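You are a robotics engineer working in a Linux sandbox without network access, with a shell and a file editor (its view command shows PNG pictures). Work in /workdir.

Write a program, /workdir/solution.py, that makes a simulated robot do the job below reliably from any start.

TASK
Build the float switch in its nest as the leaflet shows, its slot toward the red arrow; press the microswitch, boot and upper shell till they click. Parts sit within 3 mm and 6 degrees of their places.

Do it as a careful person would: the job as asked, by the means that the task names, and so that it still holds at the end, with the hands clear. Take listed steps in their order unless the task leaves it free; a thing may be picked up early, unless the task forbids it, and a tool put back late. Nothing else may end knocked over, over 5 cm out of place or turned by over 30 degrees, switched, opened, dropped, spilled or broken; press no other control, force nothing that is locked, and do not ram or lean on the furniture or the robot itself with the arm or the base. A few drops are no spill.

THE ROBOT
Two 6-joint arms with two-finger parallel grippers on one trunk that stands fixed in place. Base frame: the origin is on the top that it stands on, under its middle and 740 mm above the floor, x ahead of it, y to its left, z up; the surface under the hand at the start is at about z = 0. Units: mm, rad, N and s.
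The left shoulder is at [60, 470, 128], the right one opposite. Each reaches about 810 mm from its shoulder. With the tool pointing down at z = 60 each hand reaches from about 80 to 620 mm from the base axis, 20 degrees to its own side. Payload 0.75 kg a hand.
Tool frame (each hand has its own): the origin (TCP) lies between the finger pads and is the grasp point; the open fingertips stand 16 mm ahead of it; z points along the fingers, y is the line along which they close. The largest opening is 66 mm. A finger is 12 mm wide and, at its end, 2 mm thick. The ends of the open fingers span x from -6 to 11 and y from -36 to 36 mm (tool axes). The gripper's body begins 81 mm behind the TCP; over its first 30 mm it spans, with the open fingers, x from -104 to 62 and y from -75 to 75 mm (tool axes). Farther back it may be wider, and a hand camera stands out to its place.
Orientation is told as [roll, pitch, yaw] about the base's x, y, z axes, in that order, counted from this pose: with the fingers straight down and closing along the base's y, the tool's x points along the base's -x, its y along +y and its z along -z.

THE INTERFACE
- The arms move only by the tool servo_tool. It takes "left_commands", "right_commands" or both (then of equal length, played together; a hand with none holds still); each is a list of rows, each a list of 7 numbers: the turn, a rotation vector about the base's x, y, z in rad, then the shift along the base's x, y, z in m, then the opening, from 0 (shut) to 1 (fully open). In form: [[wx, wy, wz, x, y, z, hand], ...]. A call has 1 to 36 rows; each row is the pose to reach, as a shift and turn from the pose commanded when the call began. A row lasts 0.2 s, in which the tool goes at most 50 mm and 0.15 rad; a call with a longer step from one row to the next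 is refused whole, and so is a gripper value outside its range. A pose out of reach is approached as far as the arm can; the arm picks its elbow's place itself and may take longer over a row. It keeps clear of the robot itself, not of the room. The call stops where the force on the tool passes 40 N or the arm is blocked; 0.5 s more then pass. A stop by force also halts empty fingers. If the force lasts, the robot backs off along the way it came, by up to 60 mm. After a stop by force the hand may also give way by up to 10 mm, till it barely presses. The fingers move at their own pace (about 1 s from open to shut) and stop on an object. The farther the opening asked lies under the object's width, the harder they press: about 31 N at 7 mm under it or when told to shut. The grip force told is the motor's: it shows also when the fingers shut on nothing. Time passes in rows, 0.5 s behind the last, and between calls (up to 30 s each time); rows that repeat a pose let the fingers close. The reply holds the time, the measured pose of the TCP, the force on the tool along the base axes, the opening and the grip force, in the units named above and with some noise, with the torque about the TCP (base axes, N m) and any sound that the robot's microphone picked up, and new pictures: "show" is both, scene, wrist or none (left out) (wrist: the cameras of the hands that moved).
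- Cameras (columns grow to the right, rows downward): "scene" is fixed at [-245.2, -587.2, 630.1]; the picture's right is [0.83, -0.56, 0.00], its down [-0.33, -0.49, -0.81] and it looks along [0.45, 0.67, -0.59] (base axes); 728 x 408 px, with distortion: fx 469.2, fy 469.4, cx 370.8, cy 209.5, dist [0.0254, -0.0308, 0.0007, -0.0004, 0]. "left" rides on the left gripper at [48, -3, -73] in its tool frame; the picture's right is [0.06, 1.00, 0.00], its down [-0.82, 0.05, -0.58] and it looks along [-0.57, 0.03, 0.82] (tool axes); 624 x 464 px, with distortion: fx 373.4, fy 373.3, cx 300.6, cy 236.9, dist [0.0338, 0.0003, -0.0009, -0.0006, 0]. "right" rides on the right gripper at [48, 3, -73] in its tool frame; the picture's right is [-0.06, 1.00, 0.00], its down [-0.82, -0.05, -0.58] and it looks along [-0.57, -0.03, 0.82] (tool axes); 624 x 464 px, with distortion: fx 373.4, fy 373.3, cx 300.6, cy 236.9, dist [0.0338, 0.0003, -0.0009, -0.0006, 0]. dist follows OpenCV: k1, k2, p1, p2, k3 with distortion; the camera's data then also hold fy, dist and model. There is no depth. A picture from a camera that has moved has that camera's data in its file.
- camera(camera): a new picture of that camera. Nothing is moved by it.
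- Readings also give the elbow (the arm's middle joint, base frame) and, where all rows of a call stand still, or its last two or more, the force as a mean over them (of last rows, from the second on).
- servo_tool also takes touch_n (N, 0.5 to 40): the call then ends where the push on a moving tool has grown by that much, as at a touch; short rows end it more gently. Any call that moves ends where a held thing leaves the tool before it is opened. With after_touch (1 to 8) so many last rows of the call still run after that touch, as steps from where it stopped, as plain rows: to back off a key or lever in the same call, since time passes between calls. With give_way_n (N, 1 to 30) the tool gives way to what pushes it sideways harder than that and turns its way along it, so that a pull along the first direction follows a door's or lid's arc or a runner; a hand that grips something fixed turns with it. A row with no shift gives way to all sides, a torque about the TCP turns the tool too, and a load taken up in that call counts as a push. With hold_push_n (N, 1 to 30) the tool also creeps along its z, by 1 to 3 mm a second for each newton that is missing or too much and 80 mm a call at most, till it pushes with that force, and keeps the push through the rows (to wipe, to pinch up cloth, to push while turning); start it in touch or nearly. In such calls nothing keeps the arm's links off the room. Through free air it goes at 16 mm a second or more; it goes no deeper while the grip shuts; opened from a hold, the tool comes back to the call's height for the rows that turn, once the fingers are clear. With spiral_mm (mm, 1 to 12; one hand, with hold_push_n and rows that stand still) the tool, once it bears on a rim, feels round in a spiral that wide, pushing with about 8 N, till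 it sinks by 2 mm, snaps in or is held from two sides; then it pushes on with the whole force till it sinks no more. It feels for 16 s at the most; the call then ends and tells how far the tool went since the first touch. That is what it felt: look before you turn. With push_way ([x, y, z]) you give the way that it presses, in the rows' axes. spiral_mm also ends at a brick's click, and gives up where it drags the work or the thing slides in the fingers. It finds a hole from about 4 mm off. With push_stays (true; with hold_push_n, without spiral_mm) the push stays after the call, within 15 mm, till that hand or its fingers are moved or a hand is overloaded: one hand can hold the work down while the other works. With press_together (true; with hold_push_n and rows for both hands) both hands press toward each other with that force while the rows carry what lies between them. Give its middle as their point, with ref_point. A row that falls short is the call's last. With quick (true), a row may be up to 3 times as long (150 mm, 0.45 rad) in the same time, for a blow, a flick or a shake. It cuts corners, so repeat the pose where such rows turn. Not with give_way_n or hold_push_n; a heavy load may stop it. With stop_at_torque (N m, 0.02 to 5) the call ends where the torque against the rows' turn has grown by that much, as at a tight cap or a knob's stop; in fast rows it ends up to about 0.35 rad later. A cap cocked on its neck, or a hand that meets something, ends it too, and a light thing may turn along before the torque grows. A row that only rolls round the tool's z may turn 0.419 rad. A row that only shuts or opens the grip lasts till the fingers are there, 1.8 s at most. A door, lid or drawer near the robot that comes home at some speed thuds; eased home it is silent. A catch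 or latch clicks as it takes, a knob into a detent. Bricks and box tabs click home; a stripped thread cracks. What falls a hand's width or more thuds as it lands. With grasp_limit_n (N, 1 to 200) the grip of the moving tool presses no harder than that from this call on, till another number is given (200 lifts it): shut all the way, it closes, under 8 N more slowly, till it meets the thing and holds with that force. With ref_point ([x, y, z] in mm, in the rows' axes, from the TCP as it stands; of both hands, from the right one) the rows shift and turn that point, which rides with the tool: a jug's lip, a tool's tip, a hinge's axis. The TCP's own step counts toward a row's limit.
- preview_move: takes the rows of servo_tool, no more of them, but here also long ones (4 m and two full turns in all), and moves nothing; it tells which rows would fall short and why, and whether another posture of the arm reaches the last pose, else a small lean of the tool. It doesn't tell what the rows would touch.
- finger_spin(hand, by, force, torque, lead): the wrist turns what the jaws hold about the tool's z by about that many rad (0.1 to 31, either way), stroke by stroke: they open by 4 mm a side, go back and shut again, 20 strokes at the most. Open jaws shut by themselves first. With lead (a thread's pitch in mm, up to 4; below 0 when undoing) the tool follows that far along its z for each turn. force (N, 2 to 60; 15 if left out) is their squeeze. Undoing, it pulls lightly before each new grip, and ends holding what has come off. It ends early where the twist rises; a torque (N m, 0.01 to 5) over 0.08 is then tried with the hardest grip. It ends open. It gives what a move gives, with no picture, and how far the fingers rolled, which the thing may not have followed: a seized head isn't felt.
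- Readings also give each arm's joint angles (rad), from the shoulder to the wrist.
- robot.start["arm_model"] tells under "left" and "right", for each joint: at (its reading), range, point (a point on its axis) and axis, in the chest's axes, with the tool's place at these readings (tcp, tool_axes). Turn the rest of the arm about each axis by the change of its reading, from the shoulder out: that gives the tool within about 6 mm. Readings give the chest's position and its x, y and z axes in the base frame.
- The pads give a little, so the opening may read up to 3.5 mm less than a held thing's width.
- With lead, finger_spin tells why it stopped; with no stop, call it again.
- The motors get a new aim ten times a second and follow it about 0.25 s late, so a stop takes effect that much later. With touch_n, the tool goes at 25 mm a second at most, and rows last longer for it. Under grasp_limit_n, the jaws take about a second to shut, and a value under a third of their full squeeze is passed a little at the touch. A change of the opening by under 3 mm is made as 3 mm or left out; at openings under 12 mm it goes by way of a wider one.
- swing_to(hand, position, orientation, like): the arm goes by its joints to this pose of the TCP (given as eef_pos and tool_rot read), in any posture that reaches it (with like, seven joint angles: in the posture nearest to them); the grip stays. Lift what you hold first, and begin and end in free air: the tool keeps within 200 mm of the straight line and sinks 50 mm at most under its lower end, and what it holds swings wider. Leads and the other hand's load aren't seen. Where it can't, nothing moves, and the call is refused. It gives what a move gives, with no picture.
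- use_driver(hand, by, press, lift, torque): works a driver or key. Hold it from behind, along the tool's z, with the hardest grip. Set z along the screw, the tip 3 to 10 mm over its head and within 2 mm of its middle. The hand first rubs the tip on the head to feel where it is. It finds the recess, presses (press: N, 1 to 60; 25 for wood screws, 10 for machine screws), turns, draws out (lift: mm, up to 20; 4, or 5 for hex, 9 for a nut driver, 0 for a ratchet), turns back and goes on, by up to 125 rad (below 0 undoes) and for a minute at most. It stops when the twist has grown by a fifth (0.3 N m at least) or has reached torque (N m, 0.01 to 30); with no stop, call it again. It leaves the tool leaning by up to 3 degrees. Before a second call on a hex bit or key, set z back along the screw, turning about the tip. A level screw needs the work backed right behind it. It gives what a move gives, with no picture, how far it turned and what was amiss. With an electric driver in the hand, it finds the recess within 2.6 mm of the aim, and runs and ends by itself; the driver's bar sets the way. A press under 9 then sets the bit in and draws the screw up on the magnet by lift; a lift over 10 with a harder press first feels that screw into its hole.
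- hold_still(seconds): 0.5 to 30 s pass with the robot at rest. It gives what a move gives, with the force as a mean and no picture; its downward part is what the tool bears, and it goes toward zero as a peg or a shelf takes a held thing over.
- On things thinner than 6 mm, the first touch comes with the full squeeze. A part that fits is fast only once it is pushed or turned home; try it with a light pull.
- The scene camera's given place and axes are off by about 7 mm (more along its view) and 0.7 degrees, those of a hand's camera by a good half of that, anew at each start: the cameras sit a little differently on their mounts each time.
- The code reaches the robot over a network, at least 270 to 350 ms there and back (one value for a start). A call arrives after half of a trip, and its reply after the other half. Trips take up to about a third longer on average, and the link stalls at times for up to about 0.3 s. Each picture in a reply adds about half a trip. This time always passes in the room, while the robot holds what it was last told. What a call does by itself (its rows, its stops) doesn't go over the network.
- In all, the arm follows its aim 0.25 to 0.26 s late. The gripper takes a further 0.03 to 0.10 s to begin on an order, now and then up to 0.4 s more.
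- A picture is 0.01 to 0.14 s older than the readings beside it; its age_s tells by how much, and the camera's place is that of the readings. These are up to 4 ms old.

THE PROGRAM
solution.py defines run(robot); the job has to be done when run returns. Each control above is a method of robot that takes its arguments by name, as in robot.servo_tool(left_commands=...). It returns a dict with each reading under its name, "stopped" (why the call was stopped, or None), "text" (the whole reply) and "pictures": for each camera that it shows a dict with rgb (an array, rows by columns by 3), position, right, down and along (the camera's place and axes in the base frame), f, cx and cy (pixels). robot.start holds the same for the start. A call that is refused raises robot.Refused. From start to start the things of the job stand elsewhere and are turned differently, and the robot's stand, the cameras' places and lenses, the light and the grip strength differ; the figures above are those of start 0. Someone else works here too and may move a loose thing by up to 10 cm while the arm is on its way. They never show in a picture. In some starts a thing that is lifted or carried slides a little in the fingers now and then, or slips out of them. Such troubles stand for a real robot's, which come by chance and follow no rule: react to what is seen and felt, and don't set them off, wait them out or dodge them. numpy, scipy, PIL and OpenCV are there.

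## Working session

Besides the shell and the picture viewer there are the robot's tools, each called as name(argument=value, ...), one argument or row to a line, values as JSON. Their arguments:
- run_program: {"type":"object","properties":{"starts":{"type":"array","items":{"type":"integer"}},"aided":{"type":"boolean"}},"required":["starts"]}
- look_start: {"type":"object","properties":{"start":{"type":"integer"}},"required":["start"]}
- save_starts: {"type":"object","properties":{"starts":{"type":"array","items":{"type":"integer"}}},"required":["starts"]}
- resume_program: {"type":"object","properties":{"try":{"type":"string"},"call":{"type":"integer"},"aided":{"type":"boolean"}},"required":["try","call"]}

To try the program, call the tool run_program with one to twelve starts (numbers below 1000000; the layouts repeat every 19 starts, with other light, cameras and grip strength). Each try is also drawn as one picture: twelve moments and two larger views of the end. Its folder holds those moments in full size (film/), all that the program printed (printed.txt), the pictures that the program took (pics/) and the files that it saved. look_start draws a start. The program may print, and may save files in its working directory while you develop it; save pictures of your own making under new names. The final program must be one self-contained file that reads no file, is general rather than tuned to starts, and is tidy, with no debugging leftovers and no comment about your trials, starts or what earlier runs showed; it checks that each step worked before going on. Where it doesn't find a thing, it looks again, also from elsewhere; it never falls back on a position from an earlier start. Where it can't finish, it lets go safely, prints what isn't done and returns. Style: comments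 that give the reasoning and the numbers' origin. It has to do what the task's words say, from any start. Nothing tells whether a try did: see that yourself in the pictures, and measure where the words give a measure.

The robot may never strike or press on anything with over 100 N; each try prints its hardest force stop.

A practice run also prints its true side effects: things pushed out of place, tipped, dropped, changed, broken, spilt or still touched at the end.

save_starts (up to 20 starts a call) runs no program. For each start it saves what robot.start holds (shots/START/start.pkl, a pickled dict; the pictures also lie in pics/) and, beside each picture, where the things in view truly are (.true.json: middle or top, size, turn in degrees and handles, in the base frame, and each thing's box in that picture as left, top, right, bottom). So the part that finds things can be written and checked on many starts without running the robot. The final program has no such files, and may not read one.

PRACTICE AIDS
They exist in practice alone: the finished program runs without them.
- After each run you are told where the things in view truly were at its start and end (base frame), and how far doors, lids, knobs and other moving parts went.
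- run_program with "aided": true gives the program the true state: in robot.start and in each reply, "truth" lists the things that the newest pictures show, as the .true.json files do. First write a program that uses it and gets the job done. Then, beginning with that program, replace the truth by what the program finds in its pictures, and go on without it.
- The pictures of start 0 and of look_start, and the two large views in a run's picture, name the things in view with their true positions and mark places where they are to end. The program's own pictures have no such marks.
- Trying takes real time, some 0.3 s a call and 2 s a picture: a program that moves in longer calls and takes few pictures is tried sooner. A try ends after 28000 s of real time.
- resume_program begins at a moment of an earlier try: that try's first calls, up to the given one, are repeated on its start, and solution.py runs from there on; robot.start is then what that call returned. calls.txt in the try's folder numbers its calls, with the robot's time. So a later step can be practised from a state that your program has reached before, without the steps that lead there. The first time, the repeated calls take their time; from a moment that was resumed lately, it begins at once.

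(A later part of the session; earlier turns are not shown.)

```bash
cd /workdir && cat src/e_bench.py src/f_plan.py
```

```text
FEET = [(0, 0, 50), (60, 470, 105), (60, -470, 105)]  # x, y and radius of the trunk's and the arms' feet


class Bench:
    """What stands on the table, as far as the hand cameras have shown it."""

    # Of a part's edges, 65 % and more find contrast where it truly lies, 60 % at the most elsewhere.
    SURE = 0.62

    def __init__(self, arms):
        self.scene, self.things = Scene(arms), {}

    def neighbours(self, part, T, gap):
        """The other things whose outline, seen from above, comes within gap mm of the part at T."""
        def close(other, at):
            points = apply(inv(at) @ T, part.skin[::5]) - other.middle
            return (abs(points) < other.size / 2 + gap + 100 * abs(at[2, :3]).round()).all(1).any()
        return [other for other, thing in self.things.items() if other not in (part, LEAFLET) and close(other, thing.pose)]

    def lies_on(self, part, T):
        return [other for other in self.neighbours(part, T, -2) if other is NEST or other is LOWER and part is not NEST]

    def note(self, part, T):
        """A part now lies at T: flat on the table, unless it lies over the nest or the lower shell."""
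        tilt, height = (0.1, 5) if self.lies_on(part, T) else (0.002, 0.1)
        self.things[part] = Thing(part, T if height > 1 else rested(part, T), (tilt, tilt, 1, 50, 50, height))

    def fit(self, view, part, T, loose, tilt=0.02):
        """Fit a part's edges to a view, from the pose T that may be loose mm and tilt rad off."""
        to_camera = inv(view.camera())
        screens = view.screens + [other.mesh.front(to_camera @ self.things[other].pose) for other in self.neighbours(part, T, 30)]
        doubt = turned_doubt(to_camera, [tilt, tilt, tilt + 0.03 * loose] + [loose + 1] * 3)
        fit = EdgeFit(view.picture, part.mesh, to_camera @ T, screens).settle(loose, doubt)
        if loose > 2 and fit.score > 0.3:
            # From the better pose other edges show, and those that had settled wrongly get another chance.
            return max(fit, EdgeFit(view.picture, part.mesh, fit.T, screens).settle(loose, doubt), key=lambda f: f.score)
        return fit

    def sight(self, view, part, loose=2.0, sure=SURE):
        """Look for a known thing where it is expected; tells whether it is there."""
        thing = self.things[part]
        fit = self.fit(view, part, thing.pose, loose)
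        trace('    sight', part.name, round(fit.score, 2), round(fit.share, 2), step_to(view.camera() @ fit.T, thing.pose) * DEG)
        if fit.score > sure:
            self.scene.add(view, thing, fit)
        return fit.score > sure

    def matches(self, view, part, tumbled, floor, where):
        """Where a part's colours match a view, leaving out what other things cover (but not those it may lie on)."""
        camera, mask = view.camera(), view.picture.covered.copy()
        for other, thing in self.things.items():
            if other is not part and not (floor and other in (NEST, LOWER)):
                view.picture.paint(mask, other.mesh, inv(camera) @ thing.pose, 1)
        return search(view.picture, view.colours(), camera, part, resting_poses(part, tumbled), mask, where, floor)

    def candidate(self, view, part, where, tumbled=False, floor=0.0, tilt=0.03):
        """Of the best few matches in a view, the one that suits colours and edges best: (merit, pose, fit) or None."""
        found = []
        for score, T in self.matches(view, part, tumbled, floor, where):
            if len(found) < 3 + 3 * tumbled and score > 0.25 and all(apart(T, other, 60) > 20 for _, other, _ in found):
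                fit = self.fit(view, part, T, 8 if part is NEST else 3, tilt)
                found.append((score * fit.score, T, fit))
        return max(found, key=lambda entry: entry[0], default=None)

    # ------------------------------------------------------------ the leaflet and the nest

    def find_leaflet(self, views):
        """Its foot is the straight line, across the way ahead, with table before it and paper behind."""
        x, y = np.mgrid[280:620:3.0, -520:520:3.0]
        votes, counts = np.zeros((2, *x.shape)), np.zeros(x.shape)
        for view in views:
            points = apply(inv(view.camera()), np.dstack([x, y, 0 * x]))
            pixels = view.picture.project(points)
            usable = view.picture.usable(pixels) & (points[..., 2] > 20)
            votes += [sample(view.colours()[name], pixels) * usable for name in ('table', 'pale')]
            counts += usable
        table, paper = votes / np.maximum(counts, 1)
        at_x, at_y, yaw = np.mgrid[320:560:3.0, -260:260:10.0, -0.5:0.5:0.025].reshape(3, -1, 1)
        along, score = np.linspace(-205, 205, 30), 0
        for behind, image in ((-20, table), (-6, table), (6, paper - table), (20, paper - table)):
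            rows = (at_x + behind * np.cos(yaw) - along * np.sin(yaw) - x[0, 0]) / 3
            columns = (at_y + behind * np.sin(yaw) + along * np.cos(yaw) - y[0, 0]) / 3
            score += image[np.clip(rows, 0, len(x) - 1).astype(int), np.clip(columns, 0, x.shape[1] - 1).astype(int)].mean(1)
        best = score.argmax(), 0
        self.things[LEAFLET] = Thing(LEAFLET, flat(at_x[best], at_y[best], 0, yaw[best]))

    def on_table(self, x, y):
        """Whether places are on the free top: before or beside the leaflet, and off the robot's feet."""
        T = inv(self.things[LEAFLET].pose)
        free = (T[0, 0] * x + T[0, 1] * y + T[0, 3] < 0) | (abs(T[1, 0] * x + T[1, 1] * y + T[1, 3]) > 225)
        return free & np.all([np.hypot(x - at_x, y - at_y) > radius for at_x, at_y, radius in FEET], axis=0)

    def sight_nest(self, view):
        """Its plate and frame have parallel edges, on which a wrong fit gets up to 62 %: ask for more."""
        if not self.sight(view, NEST, 6, 0.7):
            found = self.candidate(view, NEST, self.on_table, floor=NEST_TOP, tilt=0.06)
            if not found or found[2].score < 0.7 or apart(found[1], self.things[NEST].pose, 100) > 90:
                return False
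            self.scene.add(view, self.things[NEST], found[2])
        self.scene.solve(3)
        return True

    def find_nest(self, views):
        found = [(self.candidate(view, NEST, self.on_table, floor=NEST_TOP, tilt=0.06), view) for view in views]
        found = sorted(((*entry, view) for entry, view in found if entry and entry[2].score > 0.7), key=lambda entry: -entry[0])
        # Only in a view of most of it do the arrow and the ring tell one end from the other.
        if found and found[0][0] > 0.4:
            self.note(NEST, found[0][1])
            for *_, view in found:
                self.sight_nest(view)

    # ------------------------------------------------------------ the parts

    def find_parts(self, views, parts, tumbled=False, floor=0.0):
        """Find parts, the surest first: several are grey, and one that is found hides its place from the others."""
        missing = [part for part in parts if part not in self.things and part is not BALL]
        found = [(self.candidate(view, part, self.on_table, tumbled, floor), part, view) for view in views for part in missing]
        found = sorted(((*entry, part, view) for entry, part, view in found if entry), key=lambda entry: -entry[0])
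        for merit, T, fit, part, view in found:
            taken = set(self.neighbours(part, T, -2)) - ({NEST, LOWER} if floor else set())
            if part not in self.things and merit > 0.36 and fit.score > self.SURE and not taken:
                trace('  found', part.name, round(merit, 2), round(fit.score, 2), T[:3, 3], T[2, :3], [round(m, 2) for m, t, _, p, _ in found if p is part and apart(t, T, 30) > 25][:1], [(p.name, round(m, 2)) for m, t, _, p, _ in found if p is not part and apart(t, T, 0) < 20][:1])
                self.note(part, T)
                self.scene.add(view, self.things[part], fit)
                self.scene.solve()
                for _, other_T, other_fit, other, other_view in found:
                    if other is part and other_view is not view and other_fit.score > 0.66 and apart(other_T, T, 40) < 25:
                        self.scene.add(other_view, self.things[part], other_fit)
                self.scene.solve()
        if 0 < sum(part not in self.things for part in missing) < len(missing):
            self.find_parts(views, parts, tumbled, floor)
        elif BALL in parts and BALL not in self.things:
            merit, T = max((self.ball_in(view, self.on_table) for view in views), key=lambda entry: entry[0])
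            trace('  found ball', round(merit, 2), T[:3, 3])
            if merit > 0.62:
                self.things[BALL] = Thing(BALL, T)

    def ball_on(self, view, T, half):
        """On the pale nest or cage the ball's colour tells nothing, but nothing else there is as busy.
        How busy the best place within half mm (x, y) of T is, and that place."""
        x, y = np.mgrid[-half[0] - 8:half[0] + 8.5, -half[1] - 8:half[1] + 8.5]
        points = apply(inv(view.camera()) @ T, np.dstack([x, y, 0 * x + 11]))
        pixels = view.picture.project(points)
        disc = cv2.getStructuringElement(cv2.MORPH_ELLIPSE, (17, 17)).astype(np.float32)
        busy = np.sqrt(sample(view.colours()['busy'], pixels)) * (view.picture.usable(pixels) & (points[..., 2] > 20))
        _, best, _, (column, row) = cv2.minMaxLoc(cv2.matchTemplate(busy, disc / disc.sum(), cv2.TM_CCORR))
        return best ** 2, T @ flat(row - half[0], column - half[1], 0)

    def ball_in(self, view, where):
        """The likeliest place of the ball in a view, on the table, the lower shell or the nest: (merit, pose)."""
        found = [(0, np.eye(4))] + self.matches(view, BALL, False, 0, where)[:1]
        shell = self.things.get(LOWER)
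        if shell:
            def over_shell(x, y):
                return (abs(apply(inv(shell.pose), np.stack([x, y, 0 * x], -1))[..., :2]) < LOWER.size[:2] / 2).all(-1)
            floor, skin = shell.pose[2, 3] + 8, apply(shell.pose, LOWER.skin)
            for _ in range(2):
                # Its height follows from its place, as it lies on floor, ribs or wall, and the other way round.
                on_shell = self.matches(view, BALL, False, floor, over_shell)[:1]
                for _, T in on_shell:
                    rises = 9.5 ** 2 - ((skin[:, :2] - T[:2, 3]) ** 2).sum(1)
                    floor = np.max((skin[:, 2] + np.sqrt(abs(rises)))[rises > 0], initial=10) - 9.5
            found += [(score, flat(T[0, 3], T[1, 3], floor)) for score, T in on_shell]
        if not shell or not self.lies_on(LOWER, shell.pose):
            # An empty nest is up to 0.035 busy, the ball 0.058 and more.
            busy, T = self.ball_on(view, self.things[NEST].pose, (46, 20))
            found.append((float(0.9 * ramp(busy, 0.02, 0.058)), pose(T[:3, 3])))
        return max(found, key=lambda entry: entry[0] * bool(where(*entry[1][:2, 3])))

    def locate(self, view, part, loose):
        """See a loose part from near by, where it was or wherever it has been moved to in this view."""
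        old = self.things[part].pose

        def near(x, y):
            return (np.hypot(x - old[0, 3], y - old[1, 3]) < 140) & self.on_table(x, y)
        if part is BALL:
            merit, T = self.ball_in(view, near)
            trace('    ball', round(merit, 2), T[:3, 3] - old[:3, 3])
            if merit > 0.55:
                self.things[BALL] = Thing(BALL, pose(T[:3, 3], old[:3, :3]))
            return merit > 0.55
        fit = self.fit(view, part, old, loose, 0.1 if self.lies_on(part, old) else 0.02)
        trace('    locate', part.name, round(fit.score, 2), round(fit.share, 2), step_to(view.camera() @ fit.T, old) * DEG)
        if fit.score < 0.68:
            found = self.candidate(view, part, near, tumbled=True)
            trace('    instead', found and (round(found[0], 2), round(found[2].score, 2), step_to(found[1], old) * DEG))
            if found and found[0] > 0.36 and found[2].score > fit.score + 0.05:
                fit = found[2]
        if fit.score < self.SURE - 0.07 * (loose <= 2):
            return False
        T = view.camera() @ fit.T
        # Earlier sightings count only as long as it hasn't stirred.
        if loose > 2 or apart(T, old, 30) > 6:
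            self.note(part, T)
        self.scene.add(view, self.things[part], fit)
        return True

    def see_load(self, view):
        """Fit what the hand holds. The jaws centre and square it, but it may slide and pitch between them."""
        load, to_camera = view.arm.load, inv(view.arm.camera_mount())
        fit = None
        if load.part is not BALL:
            doubt, prior = turned_doubt(to_camera, (0.01, 0.05, 0.01, 1.0, 0.4, 1.5)), to_camera @ load.guess
            for loose, pitch in ((1.5, 0), (6, 0), (6, 0.15), (6, -0.15), (6, 0.3), (6, -0.3)):
                T = to_camera @ pose(TIP, turn([0, pitch, 0])) @ pose(-TIP) @ load.pose
                other = EdgeFit(view.picture, load.part.mesh, T).settle(loose, doubt, prior)
                fit = other if not fit or other.score > fit.score + 0.06 else fit
                if fit.score > 0.68:
                    break
            trace('    load', round(fit.score, 2), round(fit.share, 2), step_to(inv(to_camera) @ fit.T, load.guess) * DEG)
            if fit.score > 0.5:
                load.pose = inv(to_camera) @ fit.T
        view.screens = [load.part.mesh.front(to_camera @ load.pose)]
        return not fit or fit.score > 0.5


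# ---------------------------------------------------------------- where a hand can go

# The gripper's body as the robot's description gives it, taken to go on like that up to the
# wrist, and a 42 mm camera round the camera's place.
BODY = [np.vstack([rect(83, 75, z, x=-21) for z in (-200, -81)]), np.vstack([rect(19, 24, z, x=47) for z in (-100, -61)])]
FINGER = finger_shape(0, -81)[0][1]
BODY_HULLS, FINGER_HULL = [hull(corners) for corners in BODY], hull(FINGER)
POSTS = np.vstack([circle(radius * (1 if z < 30 or radius < 60 else 0.7), z, 40, x, y)
                   for x, y, radius in FEET for z in range(10, 200, 15)])


def room(points, T, opening, load=None):
    """The least gaps (mm) that the fingers, the gripper's body and the load of a tool at T leave to some points and to the table."""
    def gap(planes, others, corners):
        least = (others @ planes[:, :3].T + planes[:, 3]).max(1).min(initial=99)
        return min(least, apply(T, corners)[:, 2].min())
    points = apply(inv(T), points)
    points = points[(abs(points + [0, 0, 60]) < [130, 100, 150]).all(1)]
    folded = np.c_[points[:, 0], abs(points[:, 1]) - opening / 2, points[:, 2]]
    gaps = [gap(FINGER_HULL, folded, FINGER), min(gap(planes, points, corners) for planes, corners in zip(BODY_HULLS, BODY)), 99]
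    if load:
        near = apply(inv(load.pose), points)
        gaps[2] = gap(load.part.hull, near[norm(near, axis=1) < load.part.reach + 45], apply(load.pose, load.part.mesh.corners))
    return gaps


class Move:
    """One pick and place: the tool's pose in the part's frame, the opening to come with, and where the part goes."""

    def __init__(self, arm, grip, width, opening, cost):
        self.arm, self.grip, self.width, self.opening, self.cost = arm, grip, width, opening, cost
        self.goal, self.into_nest = None, False


class Planner:
    """Chooses the next move for a part. A part is set in only from straight above with the jaws closing
    across the shell. Where no hand can take it like that, it is first put down elsewhere, or stood up."""

    BACK = 50.0  # mm from which a hand comes in along its fingers: the part is then in full view

    def __init__(self, bench, arms, builders, part):
        self.bench, self.arms, self.builders, self.part = bench, arms, builders, part
        others = {other: apply(thing.pose, other.skin) for other, thing in bench.things.items() if other is not part}
        self.points, self.leaflet = np.vstack([POSTS, *others.values()]), others[LEAFLET]

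    def strain(self, arm, T, back, spare):
        """How awkward (from 0 up) it is for an arm to get to T from the pose back; None if it can't with spare rad in hand."""
        q = arm.solve(T, spare=spare)
        if q is None or arm.solve(back, q + arm.errors[:6], 0.3 * spare) is None:
            return None
        margins = np.minimum(q - arm.limits[:, 0], arm.limits[:, 1] - q)
        return ramp(margins, np.array([0.08, 0.3, 0.4, 0.4, 0.2, 0.5]), 0).sum() * 3

    def picks(self, T, axes, tilts):
        """The ways to take the part at T with the jaws closing along one of its own axes, best first."""
        part, moves = self.part, []
        up = np.round(T[2, :3] / abs(T[2, :3]).max() * 0.51)
        upright, long = up[2] > 0, part.size[0] > 100
        for axis, sign, tilt, along in product(axes, (1, -1), np.radians(tilts), (0, 20, -20) if long else (0,)):
            if abs(axis @ up) > 0.1:
                continue
            R = turn(axis * sign * tilt) @ np.transpose([cross(axis * sign, -up), axis * sign, -up])
            # The lower corner of a leaning fingertip stays 3 mm over the table.
            tip = np.array([along, 0, max(part.grip, 3 + 5 * abs(np.sin(tilt)))]) if upright else part.middle
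            grip, width = pose(tip - R @ TIP, R), part.size[np.argmax(abs(axis))]
            for arm in self.arms:
                strain = self.strain(arm, T @ grip, T @ grip @ pose(-UP * self.BACK), 0.012)
                if strain is None:
                    continue
                for play in (14, 10, 7, 5):
                    opening = min(width + play, FULL_OPENING)
                    fingers, body, _ = room(self.points, T @ grip, opening)
                    if fingers > min(2.4, (play - 3) / 4):
                        cost = strain + 6 * abs(tilt) + abs(along) / 10 + ramp(play, 14, 5) * 3 + ramp(body, 20, 6) * 3
                        moves += [Move(arm, grip, width, opening, cost)] * bool(body > 6)
                        break
        return sorted(moves, key=lambda move: move.cost)

    def closing_axes(self, final):
        if self.part is BALL:
            return [turn(UP * yaw)[1] for yaw in np.arange(6) * np.pi / 6]
        x, y, z = np.eye(3)
        return [y] if final or self.part in (LOWER, UPPER) else [y, z] if self.part is BOOT else [y, x, z]

    def direct(self, T):
        """The best move from T straight into the nest, or None."""
        part, best = self.part, None
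        place = self.bench.things[NEST].pose @ part.place
        for move in self.picks(T, self.closing_axes(True), [0]) if T[2, 2] > 0.9 else ():
            # The ball goes in with whichever of its axes the jaws close along across the shell.
            squared = flat(0, 0, 0, np.arctan2(move.grip[0, 1], move.grip[1, 1]) if part is BALL else 0)
            for spin in (squared, squared @ HALF_TURN)[:1 + part.alike]:
                tool = place @ spin @ move.grip
                strain = self.strain(move.arm, tool, raised(tool, 45), 0.012) if move.arm in self.builders else None
                if strain is not None and room(self.leaflet, tool, 0)[1] > 5 and (not best or move.cost + strain < best[0]):
                    best = move.cost + strain, move, part.place @ spin
        if best:
            move = best[1]
            move.cost, move.goal, move.into_nest = best[0], best[2], True
            return move
        return None

    def spots(self, T):
        """Free places on the table, those first that are little out of the way from T to the nest."""
        places = np.mgrid[150:430:25.0, -350:351:25.0].reshape(2, -1).T
        low = self.points[self.points[:, 2] < 60][::3, :2]
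        gaps = np.array([norm(low - place, axis=1).min() for place in places]) - self.part.reach
        way = norm(places - T[:2, 3], axis=1) + norm(places - self.bench.things[NEST].pose[:2, 3], axis=1)
        order = np.argsort(way + 4 * np.maximum(45 - gaps, 0) + 0.3 * abs(places[:, 0] - 300))
        return [places[k] for k in order if gaps[k] > 14 and self.bench.on_table(*places[k])]

    def relay(self, T, rest, then, tries=40):
        """A move from T to a free place, ending in the resting pose rest, from which then(pose) is content."""
        turned = rest[2, :3] @ T[2, :3] < 0.5
        axes = [axis for axis in self.closing_axes(False) if abs(rest[2, :3] @ axis) < 0.5]
        tilts = [sign * tilt for tilt in ((40, 43, 47, 50) if turned else (0, 12, 22, 30, 37, 44)) for sign in (1, -1)]
        moves = [move for move in self.picks(T, axes, sorted(set(tilts))) if (rest @ move.grip)[2, 2] < -0.63]
        spots = self.spots(T) if moves else []
        for move, spot in product(moves[:6], spots[:tries]):
            options = []
            for yaw in np.arange(12) * np.pi / 6:
                goal = flat(*spot, 0, yaw) @ rest
                tool = goal @ move.grip
                strain = self.strain(move.arm, tool, raised(tool, 40), 0.04)
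                if strain is not None:
                    fingers, body, _ = room(self.points, tool, move.width + 10)
                    options += [(strain + ramp(body, 20, 8) * 3, goal)] * bool(fingers > 2.4 and body > 8 and strain < 2.5)
            for _, goal in sorted(options, key=lambda option: option[0])[:6]:
                if then(goal):
                    move.goal = goal
                    return move
        return None

    def next_rest(self, T):
        """The resting pose one quarter turn nearer to upright."""
        upright, on_end, _, _, _, _ = resting_poses(self.part, True)
        return on_end if T[2, 2] < -0.5 or self.part is BOOT and abs(T[2, 1]) > 0.5 else upright

    def plan(self, clear_away=False):
        T = self.bench.things[self.part].pose
        same = rested(self.part, pose(-T[:3, :3] @ self.part.middle, T[:3, :3]))

        def easy(goal):
            move = self.direct(goal)
            return move and move.cost < 3

        def stand_up(start, tries):
            rest = self.next_rest(start)
            return self.relay(start, rest, easy if rest[2, 2] > 0.5 else lambda goal: True, tries)
        if T[2, 2] > 0.7:
            return not clear_away and self.direct(T) or self.relay(T, same, easy) or self.relay(T, same, self.direct, 150)
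        return stand_up(T, 40) or self.relay(T, same, lambda goal: stand_up(goal, 3)) or self.relay(T, same, lambda goal: stand_up(goal, 30), 150)
```

```bash
cd /workdir && cat src/dev_log.py src/x_data.py dv.py off.py t7.py t6.py; tail -c 5000 /tmp/bash_jobs.1000/4adfc5ae4889/stdout
```

```text
import pickle, time, traceback, copy
np.set_printoptions(linewidth=220, suppress=True, precision=1)
class Logged:
    def __init__(s, robot):
        s._r, s.start, s.Refused, s.log, s.tag = robot, robot.start, robot.Refused, [], ''
        s.log.append(dict(name='start', kw={}, o=s.strip(robot.start), tag=''))
    def strip(s, o):
        o = dict(o); o['pictures'] = {k: {a: b for a, b in p.items() if a != 'rgb'} for k, p in o.get('pictures', {}).items()}; return o
    def __getattr__(s, name):
        def call(**kw):
            e = dict(name=name, kw=copy.deepcopy(kw), o=None, tag=s.tag); s.log.append(e)
            o = getattr(s._r, name)(**kw); e['o'] = s.strip(o); s.last = o; return o
        return call
    def save(s): pickle.dump(s.log, open('log.pkl', 'wb'))
TRUTH = {'lower float shell': LOWER, 'ballast weight': WEIGHT, 'ball cage': CAGE, 'steel ball': BALL, 'microswitch': SWITCH, 'cable boot': BOOT, 'upper float shell': UPPER}
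def truth(o):
    t = o.get('truth', []); t = t['things'] if isinstance(t, dict) else t
    return {TRUTH[a['name']]: a for a in t if a['name'] in TRUTH}
_follow = Arm.follow
def follow(self, path, look=False, free=True):
    lag = self.lag.copy(); q0 = self.q
    r = _follow(self, path, look, free)
    steps = np.diff(np.vstack([q0, *path]), axis=0)
    if hasattr(self.robot, 'log'): self.robot.log[-1]['move'] = dict(side=self.side, q0=q0, goal=path[-1], q=self.q, lag=lag, ways=np.sign(steps[-1]) * (abs(steps).sum(0) > .0006), last=steps[-1], n=len(path), free=free)
    return r
Arm.follow = follow
DEG = np.array([57.3] * 3 + [1] * 3)
TRACE = []
def trace(*a):
    TRACE.append(' '.join(map(str, a)).replace('np.float64', '').replace('np.float32', ''))
    if VERBOSE: print(TRACE[-1])
VERBOSE = False
def arc(arm, T):
    q = arm.solve(T)
    if q is None: return False
    n = int(1.3*max(abs(q-arm.q).max()/.1, norm(T[:3,3]-arm.tool()[:3,3])/25))+1; s = np.arange(1,n+1)/n; s = s-.1*np.sin(2*np.pi*s)
    arm.follow([arm.q+(q-arm.q)*k for k in s], look=True); return True
def look(arm):
    v = View(arm); v.cover(); return v
def aim(arm, point, dist, R):
    return pose(point - R @ (arm.camera_mount()[:3,3] + dist*np.array([-.28,0,.96])), R)
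def run(robot):
    robot = Logged(robot)
    try: data(robot)
    except Exception: traceback.print_exc()
    robot.save()
def data(robot):
    arms = [Arm(robot, s) for s in ('left', 'right')]; scene = Scene(arms); tr = truth(robot.start); nest = None
    def station(arm, y, pitch):
        R = tool_turn(0, (0, np.radians(pitch))); return pose(np.array([250, arm.sign*y, 480]) + 200*R[:,2], R)
    park = {a: a.solve(station(a, 360, 0)) for a in arms}
    for a in arms: a.swing(park[a]); print(a.reply['text'][-300:], 1000*(a.q-park[a]))
    for a in arms:
        robot.tag = 'fingers'
        for op in (30, 66):
            a.jaws(op, look=True); f = scene.sight_fingers(look(a)); scene.solve(); print('fingers', a.opening, round(f.score,2), a.errors[9:12])
        robot.tag = 'survey'; views = []
        for y, ps in ((260, (-8, 4, 16, 28)), (90, (28, 16, 4, -8))):
            for p in ps:
                if arc(a, station(a, y, p)): views.append(look(a)); tr.update(truth(a.reply))
                else: print('no', y, p)
        def find(v):
            f = search(v.picture, v.colours(), v.camera(), NEST, [np.eye(4)], v.picture.covered, lambda x, y: x < 400, 8.0)
            if not f: return 0, None, v
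            e = EdgeFit(v.picture, v.picture.lab(), NEST.mesh, inv(v.camera()) @ f[0][1])
            e.slide(8); e.refine(e.T, np.diag([.08]*3+[10, 10, 20])**2, (8, 6, 4, 3, 2, 1.5, 1, 1)); print('  nest', round(f[0][0],2), round(e.score,2), round(e.share,2), f[0][1][:3,3])
            return f[0][0]*e.score, e, v
        s, e, v = max((find(v) for v in views), key=lambda r: r[0])
        if s > .15:
            if nest is None:
                W = v.camera() @ e.T; nest = Thing(NEST, flat(W[0,3], W[1,3], 8, np.arctan2(W[1,0], W[0,0])))
            scene.add(v, nest, e); scene.solve(4)
        if nest is not None:
          robot.tag = 'nest'
          for yaw, lx, ly, d in ((0,0,0,230),(50,0,20,200),(100,15,0,200),(100,0,0,170),(0,0,-20,200),(-50,0,0,170),(0,-20,0,190)):
            for extra in (0, 10, 20, 30):
                T = aim(a, nest.pose[:3,3], d, tool_turn(-a.sign*np.radians(yaw), np.radians([-a.sign*(lx+extra), ly])))
                if a.solve(T, spare=.03) is not None:
                    arc(a, T); s, e, v = find(look(a))
                    if s > .15: scene.add(v, nest, e); scene.solve(3); print(yaw, extra, 1000*a.errors[:6], a.errors[9:12], 1000*a.errors[12:], 1000*v.slop)
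                    break
        for part, t in tr.items():
            p = np.array(t['centre'], float)
            if a.sign*p[1] < 0: continue
            robot.tag = 'part ' + part.name
            for ly in (0, 10, 20, 30, 40):
                T = aim(a, p, 150, tool_turn(0, (0, np.radians(ly))))
                if a.solve(T, spare=.02) is not None:
                    a.go(raised(a.tool(), 150-a.tool()[2,3])) if a.tool()[2,3] < 130 else 0
                    arc(a, raised(T, 50)); a.go(T, look=True); break
        robot.tag = 'park'; a.go(raised(a.tool(), 60)); arc(a, station(a, 360, 0))
import sys,glob,os,pickle,time
from mont import mont,plot
def source(*names): return ''.join(open(f'/workdir/src/{n}.py').read() for n in names)
CORE=sorted(os.path.basename(f)[:-3] for f in glob.glob('/workdir/src/[a-h]_*.py'))
exec(compile(source(*CORE,'dev_log'),'core','exec'))
def files(d,L):
    fs={c:sorted(glob.glob(f'{d}/pics/*_{c}.png'),key=lambda f:int(os.path.basename(f).split('_')[0])) for c in ('left','right','scene')}
    for i,e in enumerate(L):
        e['i']=i
        for c,p in (e['o']['pictures'].items() if e['o'] else ()): p['file']=fs[c].pop(0)
def rd(f): return np.ascontiguousarray(cv2.imread(f)[:,:,::-1])
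def load(run,pics=True):
    d=glob.glob(f'/workdir/runs/{run}')[0]; L=pickle.load(open(d+'/log.pkl','rb')); files(d,L)
    for e in L:
        for c,p in (e['o']['pictures'].items() if e['o'] and pics else ()): p['rgb']=rd(p['file'])
    return L
def draw(pic,items,scale=3,box=None,pad=12):
    pts=[pic.project(apply(T,m.edges_seen(T)[0])) for m,T in items]
    if box is None:
        a=np.vstack(pts); box=np.r_[np.maximum(a.min(0)-pad,0),np.minimum(a.max(0)+pad,pic.size)].astype(int)
    box=np.array(box); im=cv2.resize(pic.rgb[box[1]:box[3],box[0]:box[2]],None,fx=scale,fy=scale,interpolation=cv2.INTER_CUBIC)
    for k,p in enumerate(pts):
        for u in (p-box[:2]+.5)*scale-.5: cv2.circle(im,tuple(int(v) for v in np.round(u*16)),int(5+3*scale),[(255,0,255),(0,90,255),(255,0,0)][k%3],-1,cv2.LINE_AA,4)
    return im
def label(im,t):
    im=np.ascontiguousarray(im).copy(); cv2.putText(im,str(t),(3,14),0,.5,(0,0,0),3); cv2.putText(im,str(t),(3,14),0,.5,(255,255,255),1); return im
def sheet(run,idx,cols=4,scale=.6,box=(0,0,624,330),path='tmp/a.png'):
    L=load(run,False); ims=[]
    for i in idx:
        for c,p in (L[i]['o']['pictures'].items() if L[i]['o'] else ()): ims.append(label(cv2.resize(rd(p['file'])[box[1]:box[3],box[0]:box[2]],None,fx=scale,fy=scale,interpolation=cv2.INTER_AREA if scale<1 else cv2.INTER_CUBIC),f"{i}{c[0]} {L[i]['tag']}"))
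    mont(ims,cols,path)
class Start:
    def __init__(s,L): s.start=L[0]['o']
from dv import *
def offline(run):
    L=load(run); arms={s:Arm(Start(L),s) for s in ('left','right')}; B=Bench(list(arms.values())); views=[]; tr={}
    for e in L[1:]:
        if not e['o']: continue
        tr.update(truth(e['o']))
        for c in e['o']['pictures']:
            if c=='scene': continue
            a=arms[c]; a.read(e['o']); v=View(a); v.tag,v.i=e['tag'],e['i']
            if e['tag']=='fingers': B.scene.sight_fingers(v); B.scene.solve()
            else: views.append(v)
    return L,B,views,tr
def calibrated(run):
    L,B,views,tr=offline(run); sv=[v for v in views if v.tag=='survey']
    B.find_leaflet(sv); B.find_nest(sv); ok=[B.sight_nest(v) for v in views if v.tag=='nest']; B.find_leaflet(sv)
    print(run,'nest views',sum(ok),len(ok),B.things[NEST].pose[:3,3],np.degrees(turn_of(B.things[NEST].pose)[2]),'leaflet',apply(B.things[LEAFLET].pose,[96.5,0,0]),'slop',1000*max(abs(v.slop).max() for v in views))
    return L,B,views,tr
def tpose(part,t):
    return flat(*t['centre'][:2],t['centre'][2]-9.5 if part is BALL else 0,np.radians(t['yaw']))
# planner on all true layouts; nest pose from tmp/nests.pkl
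from dv import *
import json
nests=pickle.load(open('tmp/nests.pkl','rb'))
def true_pose(p,t):
    if p is SWITCH: return flat(*t['centre'][:2],0,np.radians(t['yaw']))@resting_poses(p,False)[0]
    if p is BALL: return flat(*t['centre'][:2],{10:0,18:8,14:4.1,22:12.5}[int(t['centre'][2])])
    T=flat(*t['centre'][:2],0,np.radians(t['yaw']))
    return T@pose((-10,0,0)) if p is BOOT else T
def layout(k):
    st=pickle.load(open(f'shots/{k}/start.pkl','rb')); R=type('R',(),dict(start=st)); arms=[Arm(R,s) for s in ('left','right')]; B=Bench(arms); d={}
    for f in glob.glob(f'shots/{k}/pics/*.true.json'):
        for t in json.load(open(f))['things']: d[t['name']]=t
    for n,p in TRUTH.items(): B.things[p]=Thing(p,true_pose(p,d[n]))
    t=d['float switch leaflet']; B.things[LEAFLET]=Thing(LEAFLET,flat(*t['centre'][:2],0,np.radians(t['yaw']+90))@pose((-96.5,0,0)))
    B.things[NEST]=Thing(NEST,nests[k]); return arms,B
if __name__=='__main__':
  for k in map(int,sys.argv[1:] or range(19)):
    arms,B=layout(k); N=B.things[NEST].pose
    el=[(lambda q:0 if q is None else q[2])(a.solve(pose(N[:3,3]+[0,0,45],tool_turn(1.57)))) for a in arms]; builders=[a for a,e in zip(arms,el) if e>=min(.85,max(el))]
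    out=[]; t0=time.time()
    for p in [BALL]*bool(B.lies_on(BALL,B.things[BALL].pose))+ORDER:
        away=not out and p is BALL; s=p.name[:4]+':'
        for n in range(4):
            T=B.things[p].pose; m=Planner(B,arms,builders,p).plan(away)
            if not m: s+=' NONE'; break
            tilt=lambda X:np.degrees(np.arccos(min(1,-X[2,2])))
            s+=' %s%d/%d/%.1f'%(m.arm.side[0],tilt(T@m.grip),m.opening-m.width,m.cost)
            B.things[p]=Thing(p,N@m.goal if m.into_nest else m.goal)
            if m.into_nest or away: break
            s+='>(%d,%d|%d)'%(*m.goal[:2,3],tilt(m.goal@m.grip))
        out.append(s)
    print(k,N[:2,3].round(),[a.side[0] for a in builders],'%ds'%(time.time()-t0),' | '.join(out),flush=True)
from off import *
import dv
for run in ('008_start11','008_start13','008_start16','008_start4'):
    dv.VERBOSE=False
    L,B,views,tr=calibrated(run); t0=time.time(); dv.VERBOSE=True
    B.find_parts([v for v in views if v.tag in('survey','nest')],ORDER); print('time',time.time()-t0)
    print('  err',' '.join('%s%s'%(p.name[:5],apply(B.things[p].pose,p.middle+[10*(p is BOOT),0,0])-tr[p]['centre']) if p in B.things else p.name+' MISSING' for p in ORDER))
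18 [294. -36.] 0.76
0 [244.  30.] ['l', 'r'] 4s lowe: l0/8/1.7 | weig: l11/14/1.7>(200,175|11) l0/14/0.0 | cage: l0/14/0.0 | ball: l0/14/0.0 | micr: r22/14/2.9>(240,-127|22) r40/14/6.2>(250,-125|50) r0/14/0.0 | boot: r29/14/3.1>(225,-125|29) r0/14/0.0 | uppe: r0/8/0.5
1 [292.  74.] ['l'] 51s lowe: l0/8/2.2 | weig: r0/14/0.0>(275,-50|0) l0/14/1.1 | cage: r0/14/0.0>(275,-50|0) l0/14/1.1 | ball: l0/14/0.0 | micr: r0/14/0.0>(268,-42|0) r47/10/7.7>(250,-50|43) l0/14/0.1 | boot: r12/14/1.3>(400,0|12) l0/14/2.9 | uppe: r0/8/0.0>(200,-100|0) l0/8/6.1
2 [292.  12.] ['l', 'r'] 2s lowe: l0/8/1.5 | weig: l0/14/0.0 | cage: r0/14/1.2 | ball: l0/14/0.0 | micr: r40/14/5.9>(225,-150|50) r0/14/0.0 | boot: r0/14/1.2 | uppe: r21/8/2.3>(150,-125|21) r0/8/2.3
3 [296.  78.] ['l'] 21s lowe: l0/8/0.0 | weig: l0/14/0.0 | cage: r0/14/0.0>(250,-75|0) l0/14/2.3 | ball: l0/14/0.0 | micr: r40/14/5.9>(250,-75|50) l0/14/2.8 | boot: l0/14/1.3 | uppe: r11/8/1.7>(200,-100|11) l0/8/5.9
4 [244.  80.] ['l'] 22s lowe: l0/8/1.8 | weig: l11/14/1.3>(225,225|11) l0/14/0.0 | cage: r29/14/4.8>(225,-75|29) l0/14/2.2 | ball: l21/14/2.3>(150,125|21) l0/14/2.3 | micr: l0/14/0.0>(309,222|0) l40/14/8.3>(300,250|50) l0/14/0.0 | boot: r0/14/0.0>(250,-75|0) l0/14/2.7 | uppe: r12/8/2.0>(200,-100|12) l0/8/6.9
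5 [290. -18.] ['l', 'r'] 1s lowe: l0/8/0.0 | weig: l0/14/1.4 | cage: l0/14/0.0 | ball: l0/14/0.8 | micr: r0/14/0.0>(334,-154|0) r40/14/6.6>(300,-175|50) r0/14/0.0 | boot: r0/14/2.4 | uppe: r0/8/0.0
6 [246.  66.] ['l'] 26s lowe: l0/8/0.0 | weig: l0/14/0.0 | cage: l0/14/0.0 | ball: l29/14/3.7>(150,125|29) l0/14/2.3 | micr: r21/14/3.6>(223,-90|21) r40/14/8.4>(225,-75|50) l0/14/2.6 | boot: r0/14/0.0>(375,0|0) l0/14/2.6 | uppe: r0/8/0.0>(250,-100|0) l0/8/8.8
7 [298. -84.] ['r'] 22s lowe: l0/8/0.0>(250,100|0) r0/8/7.9 | weig: l21/14/2.3>(225,75|21) r0/14/2.5 | cage: r0/14/0.0>(400,-125|0) r0/14/1.5 | ball: l11/14/1.3>(175,-25|11) r0/14/2.4 | micr: r0/14/0.0>(334,-229|0) r40/14/6.9>(300,-225|50) r0/14/0.0 | boot: r0/14/0.0 | uppe: r21/8/2.4>(150,-150|21) r0/8/2.3
8 [242. -84.] ['r'] 43s lowe: NONE | weig: l0/14/0.3>(250,50|0) r0/14/0.1 | cage: l0/14/0.0>(225,75|0) r0/14/2.7 | ball: l37/14/4.7>(200,50|37) r0/14/2.1 | micr: l0/14/0.0>(193,42|0) l40/14/6.2>(200,50|50) r0/14/2.5 | boot: r0/14/0.0 | uppe: r0/8/4.6
9 [292.  20.] ['l', 'r'] 2s lowe: l21/8/2.3>(150,125|21) l0/8/3.0 | weig: l0/14/0.0 | cage: l0/14/0.0 | ball: l0/14/0.0 | micr: l40/14/5.9>(325,175|50) l0/14/0.0 | boot: NONE | uppe: r0/8/0.0
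10 [292.  20.] ['l', 'r'] 19s lowe: l0/8/0.0 | weig: l0/14/0.0 | cage: l0/14/0.0 | ball: l0/14/0.2 | micr: r0/14/0.0>(303,-209|0) r47/10/8.4>(300,-200|43) r0/14/0.0 | boot: r0/14/0.0 | uppe: r0/8/0.0
11 [ 242. -126.] ['r'] 5s ball: r0/14/0.0 | lowe: r0/8/0.6 | weig: r0/14/1.6 | cage: l0/14/0.0>(275,50|0) r0/14/0.5 | ball: r0/14/0.0 | micr: r11/14/1.3>(195,-241|11) r40/14/5.9>(200,-250|50) r0/14/0.0 | boot: r0/14/0.0 | uppe: NONE
12 [292.  74.] ['l'] 23s lowe: l0/8/0.0 | weig: l0/14/0.0 | cage: r0/14/0.1>(300,-50|0) l0/14/2.5 | ball: l0/14/0.0 | micr: l0/14/0.0>(197,65|0) l40/14/7.3>(175,100|50) l0/14/0.7 | boot: l0/14/2.9 | uppe: r0/8/0.0>(200,-100|0) l0/8/6.0
13 [300. -84.] ['r'] 4s ball: l0/14/0.0 | lowe: r0/8/3.5 | weig: l0/14/0.6>(250,75|0) r0/14/2.4 | cage: l37/14/3.9>(200,50|37) r0/14/2.3 | ball: r0/14/0.0 | micr: r0/14/0.0>(197,-190|0) r40/14/7.6>(200,-200|50) r0/14/0.0 | boot: r0/14/0.4 | uppe: r21/8/2.6>(150,-125|21) r0/8/2.8
14 [294. -86.] ['r'] 21s lowe: l0/8/0.0>(250,100|0) r0/8/8.0 | weig: r0/14/2.2 | cage: r0/14/2.8 | ball: r0/14/0.0 | micr: r40/14/5.9>(275,-250|50) r0/14/0.0 | boot: r0/14/2.0 | uppe: r29/8/3.1>(150,-125|29) r0/8/3.0
15 [298.  26.] ['l', 'r'] 5s ball: l0/14/0.0 | lowe: l0/8/1.1 | weig: l0/14/0.0 | cage: l0/14/1.7 | ball: l0/14/0.5 | micr: l0/14/0.3>(409,146|0) l40/14/10.6>(375,175|50) l0/14/0.0 | boot: r0/14/0.0 | uppe: r0/8/0.0
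16 [294.  26.] ['l', 'r'] 2s ball: l0/14/0.0 | lowe: l0/8/0.0 | weig: l0/14/0.0 | cage: l0/14/1.3 | ball: l0/14/2.4 | micr: r40/14/6.8>(325,-125|50) r0/14/1.3 | boot: r0/14/0.0 | uppe: r0/8/0.0
17 [246.  28.] ['l', 'r'] 2s lowe: l0/8/0.0 | weig: l29/14/4.1>(175,175|29) l0/14/0.0 | cage: r0/14/0.0 | ball: l21/14/2.4>(150,150|21) l0/14/1.6 | micr: l0/14/0.0>(374,65|0) l40/14/5.9>(375,50|50) l0/14/0.2 | boot: r0/14/0.2 | uppe: r0/8/4.2
18 [294. -36.] ['l', 'r'] 401s lowe: l0/8/0.4 | weig: l0/14/1.2 | cage: r0/14/1.3 | ball: l0/14/0.0 | micr: l0/14/0.7>(195,-8|0) l40/14/5.9>(200,0|50) r0/14/2.3 | boot: r0/14/0.0 | uppe: r0/8/2.7
```

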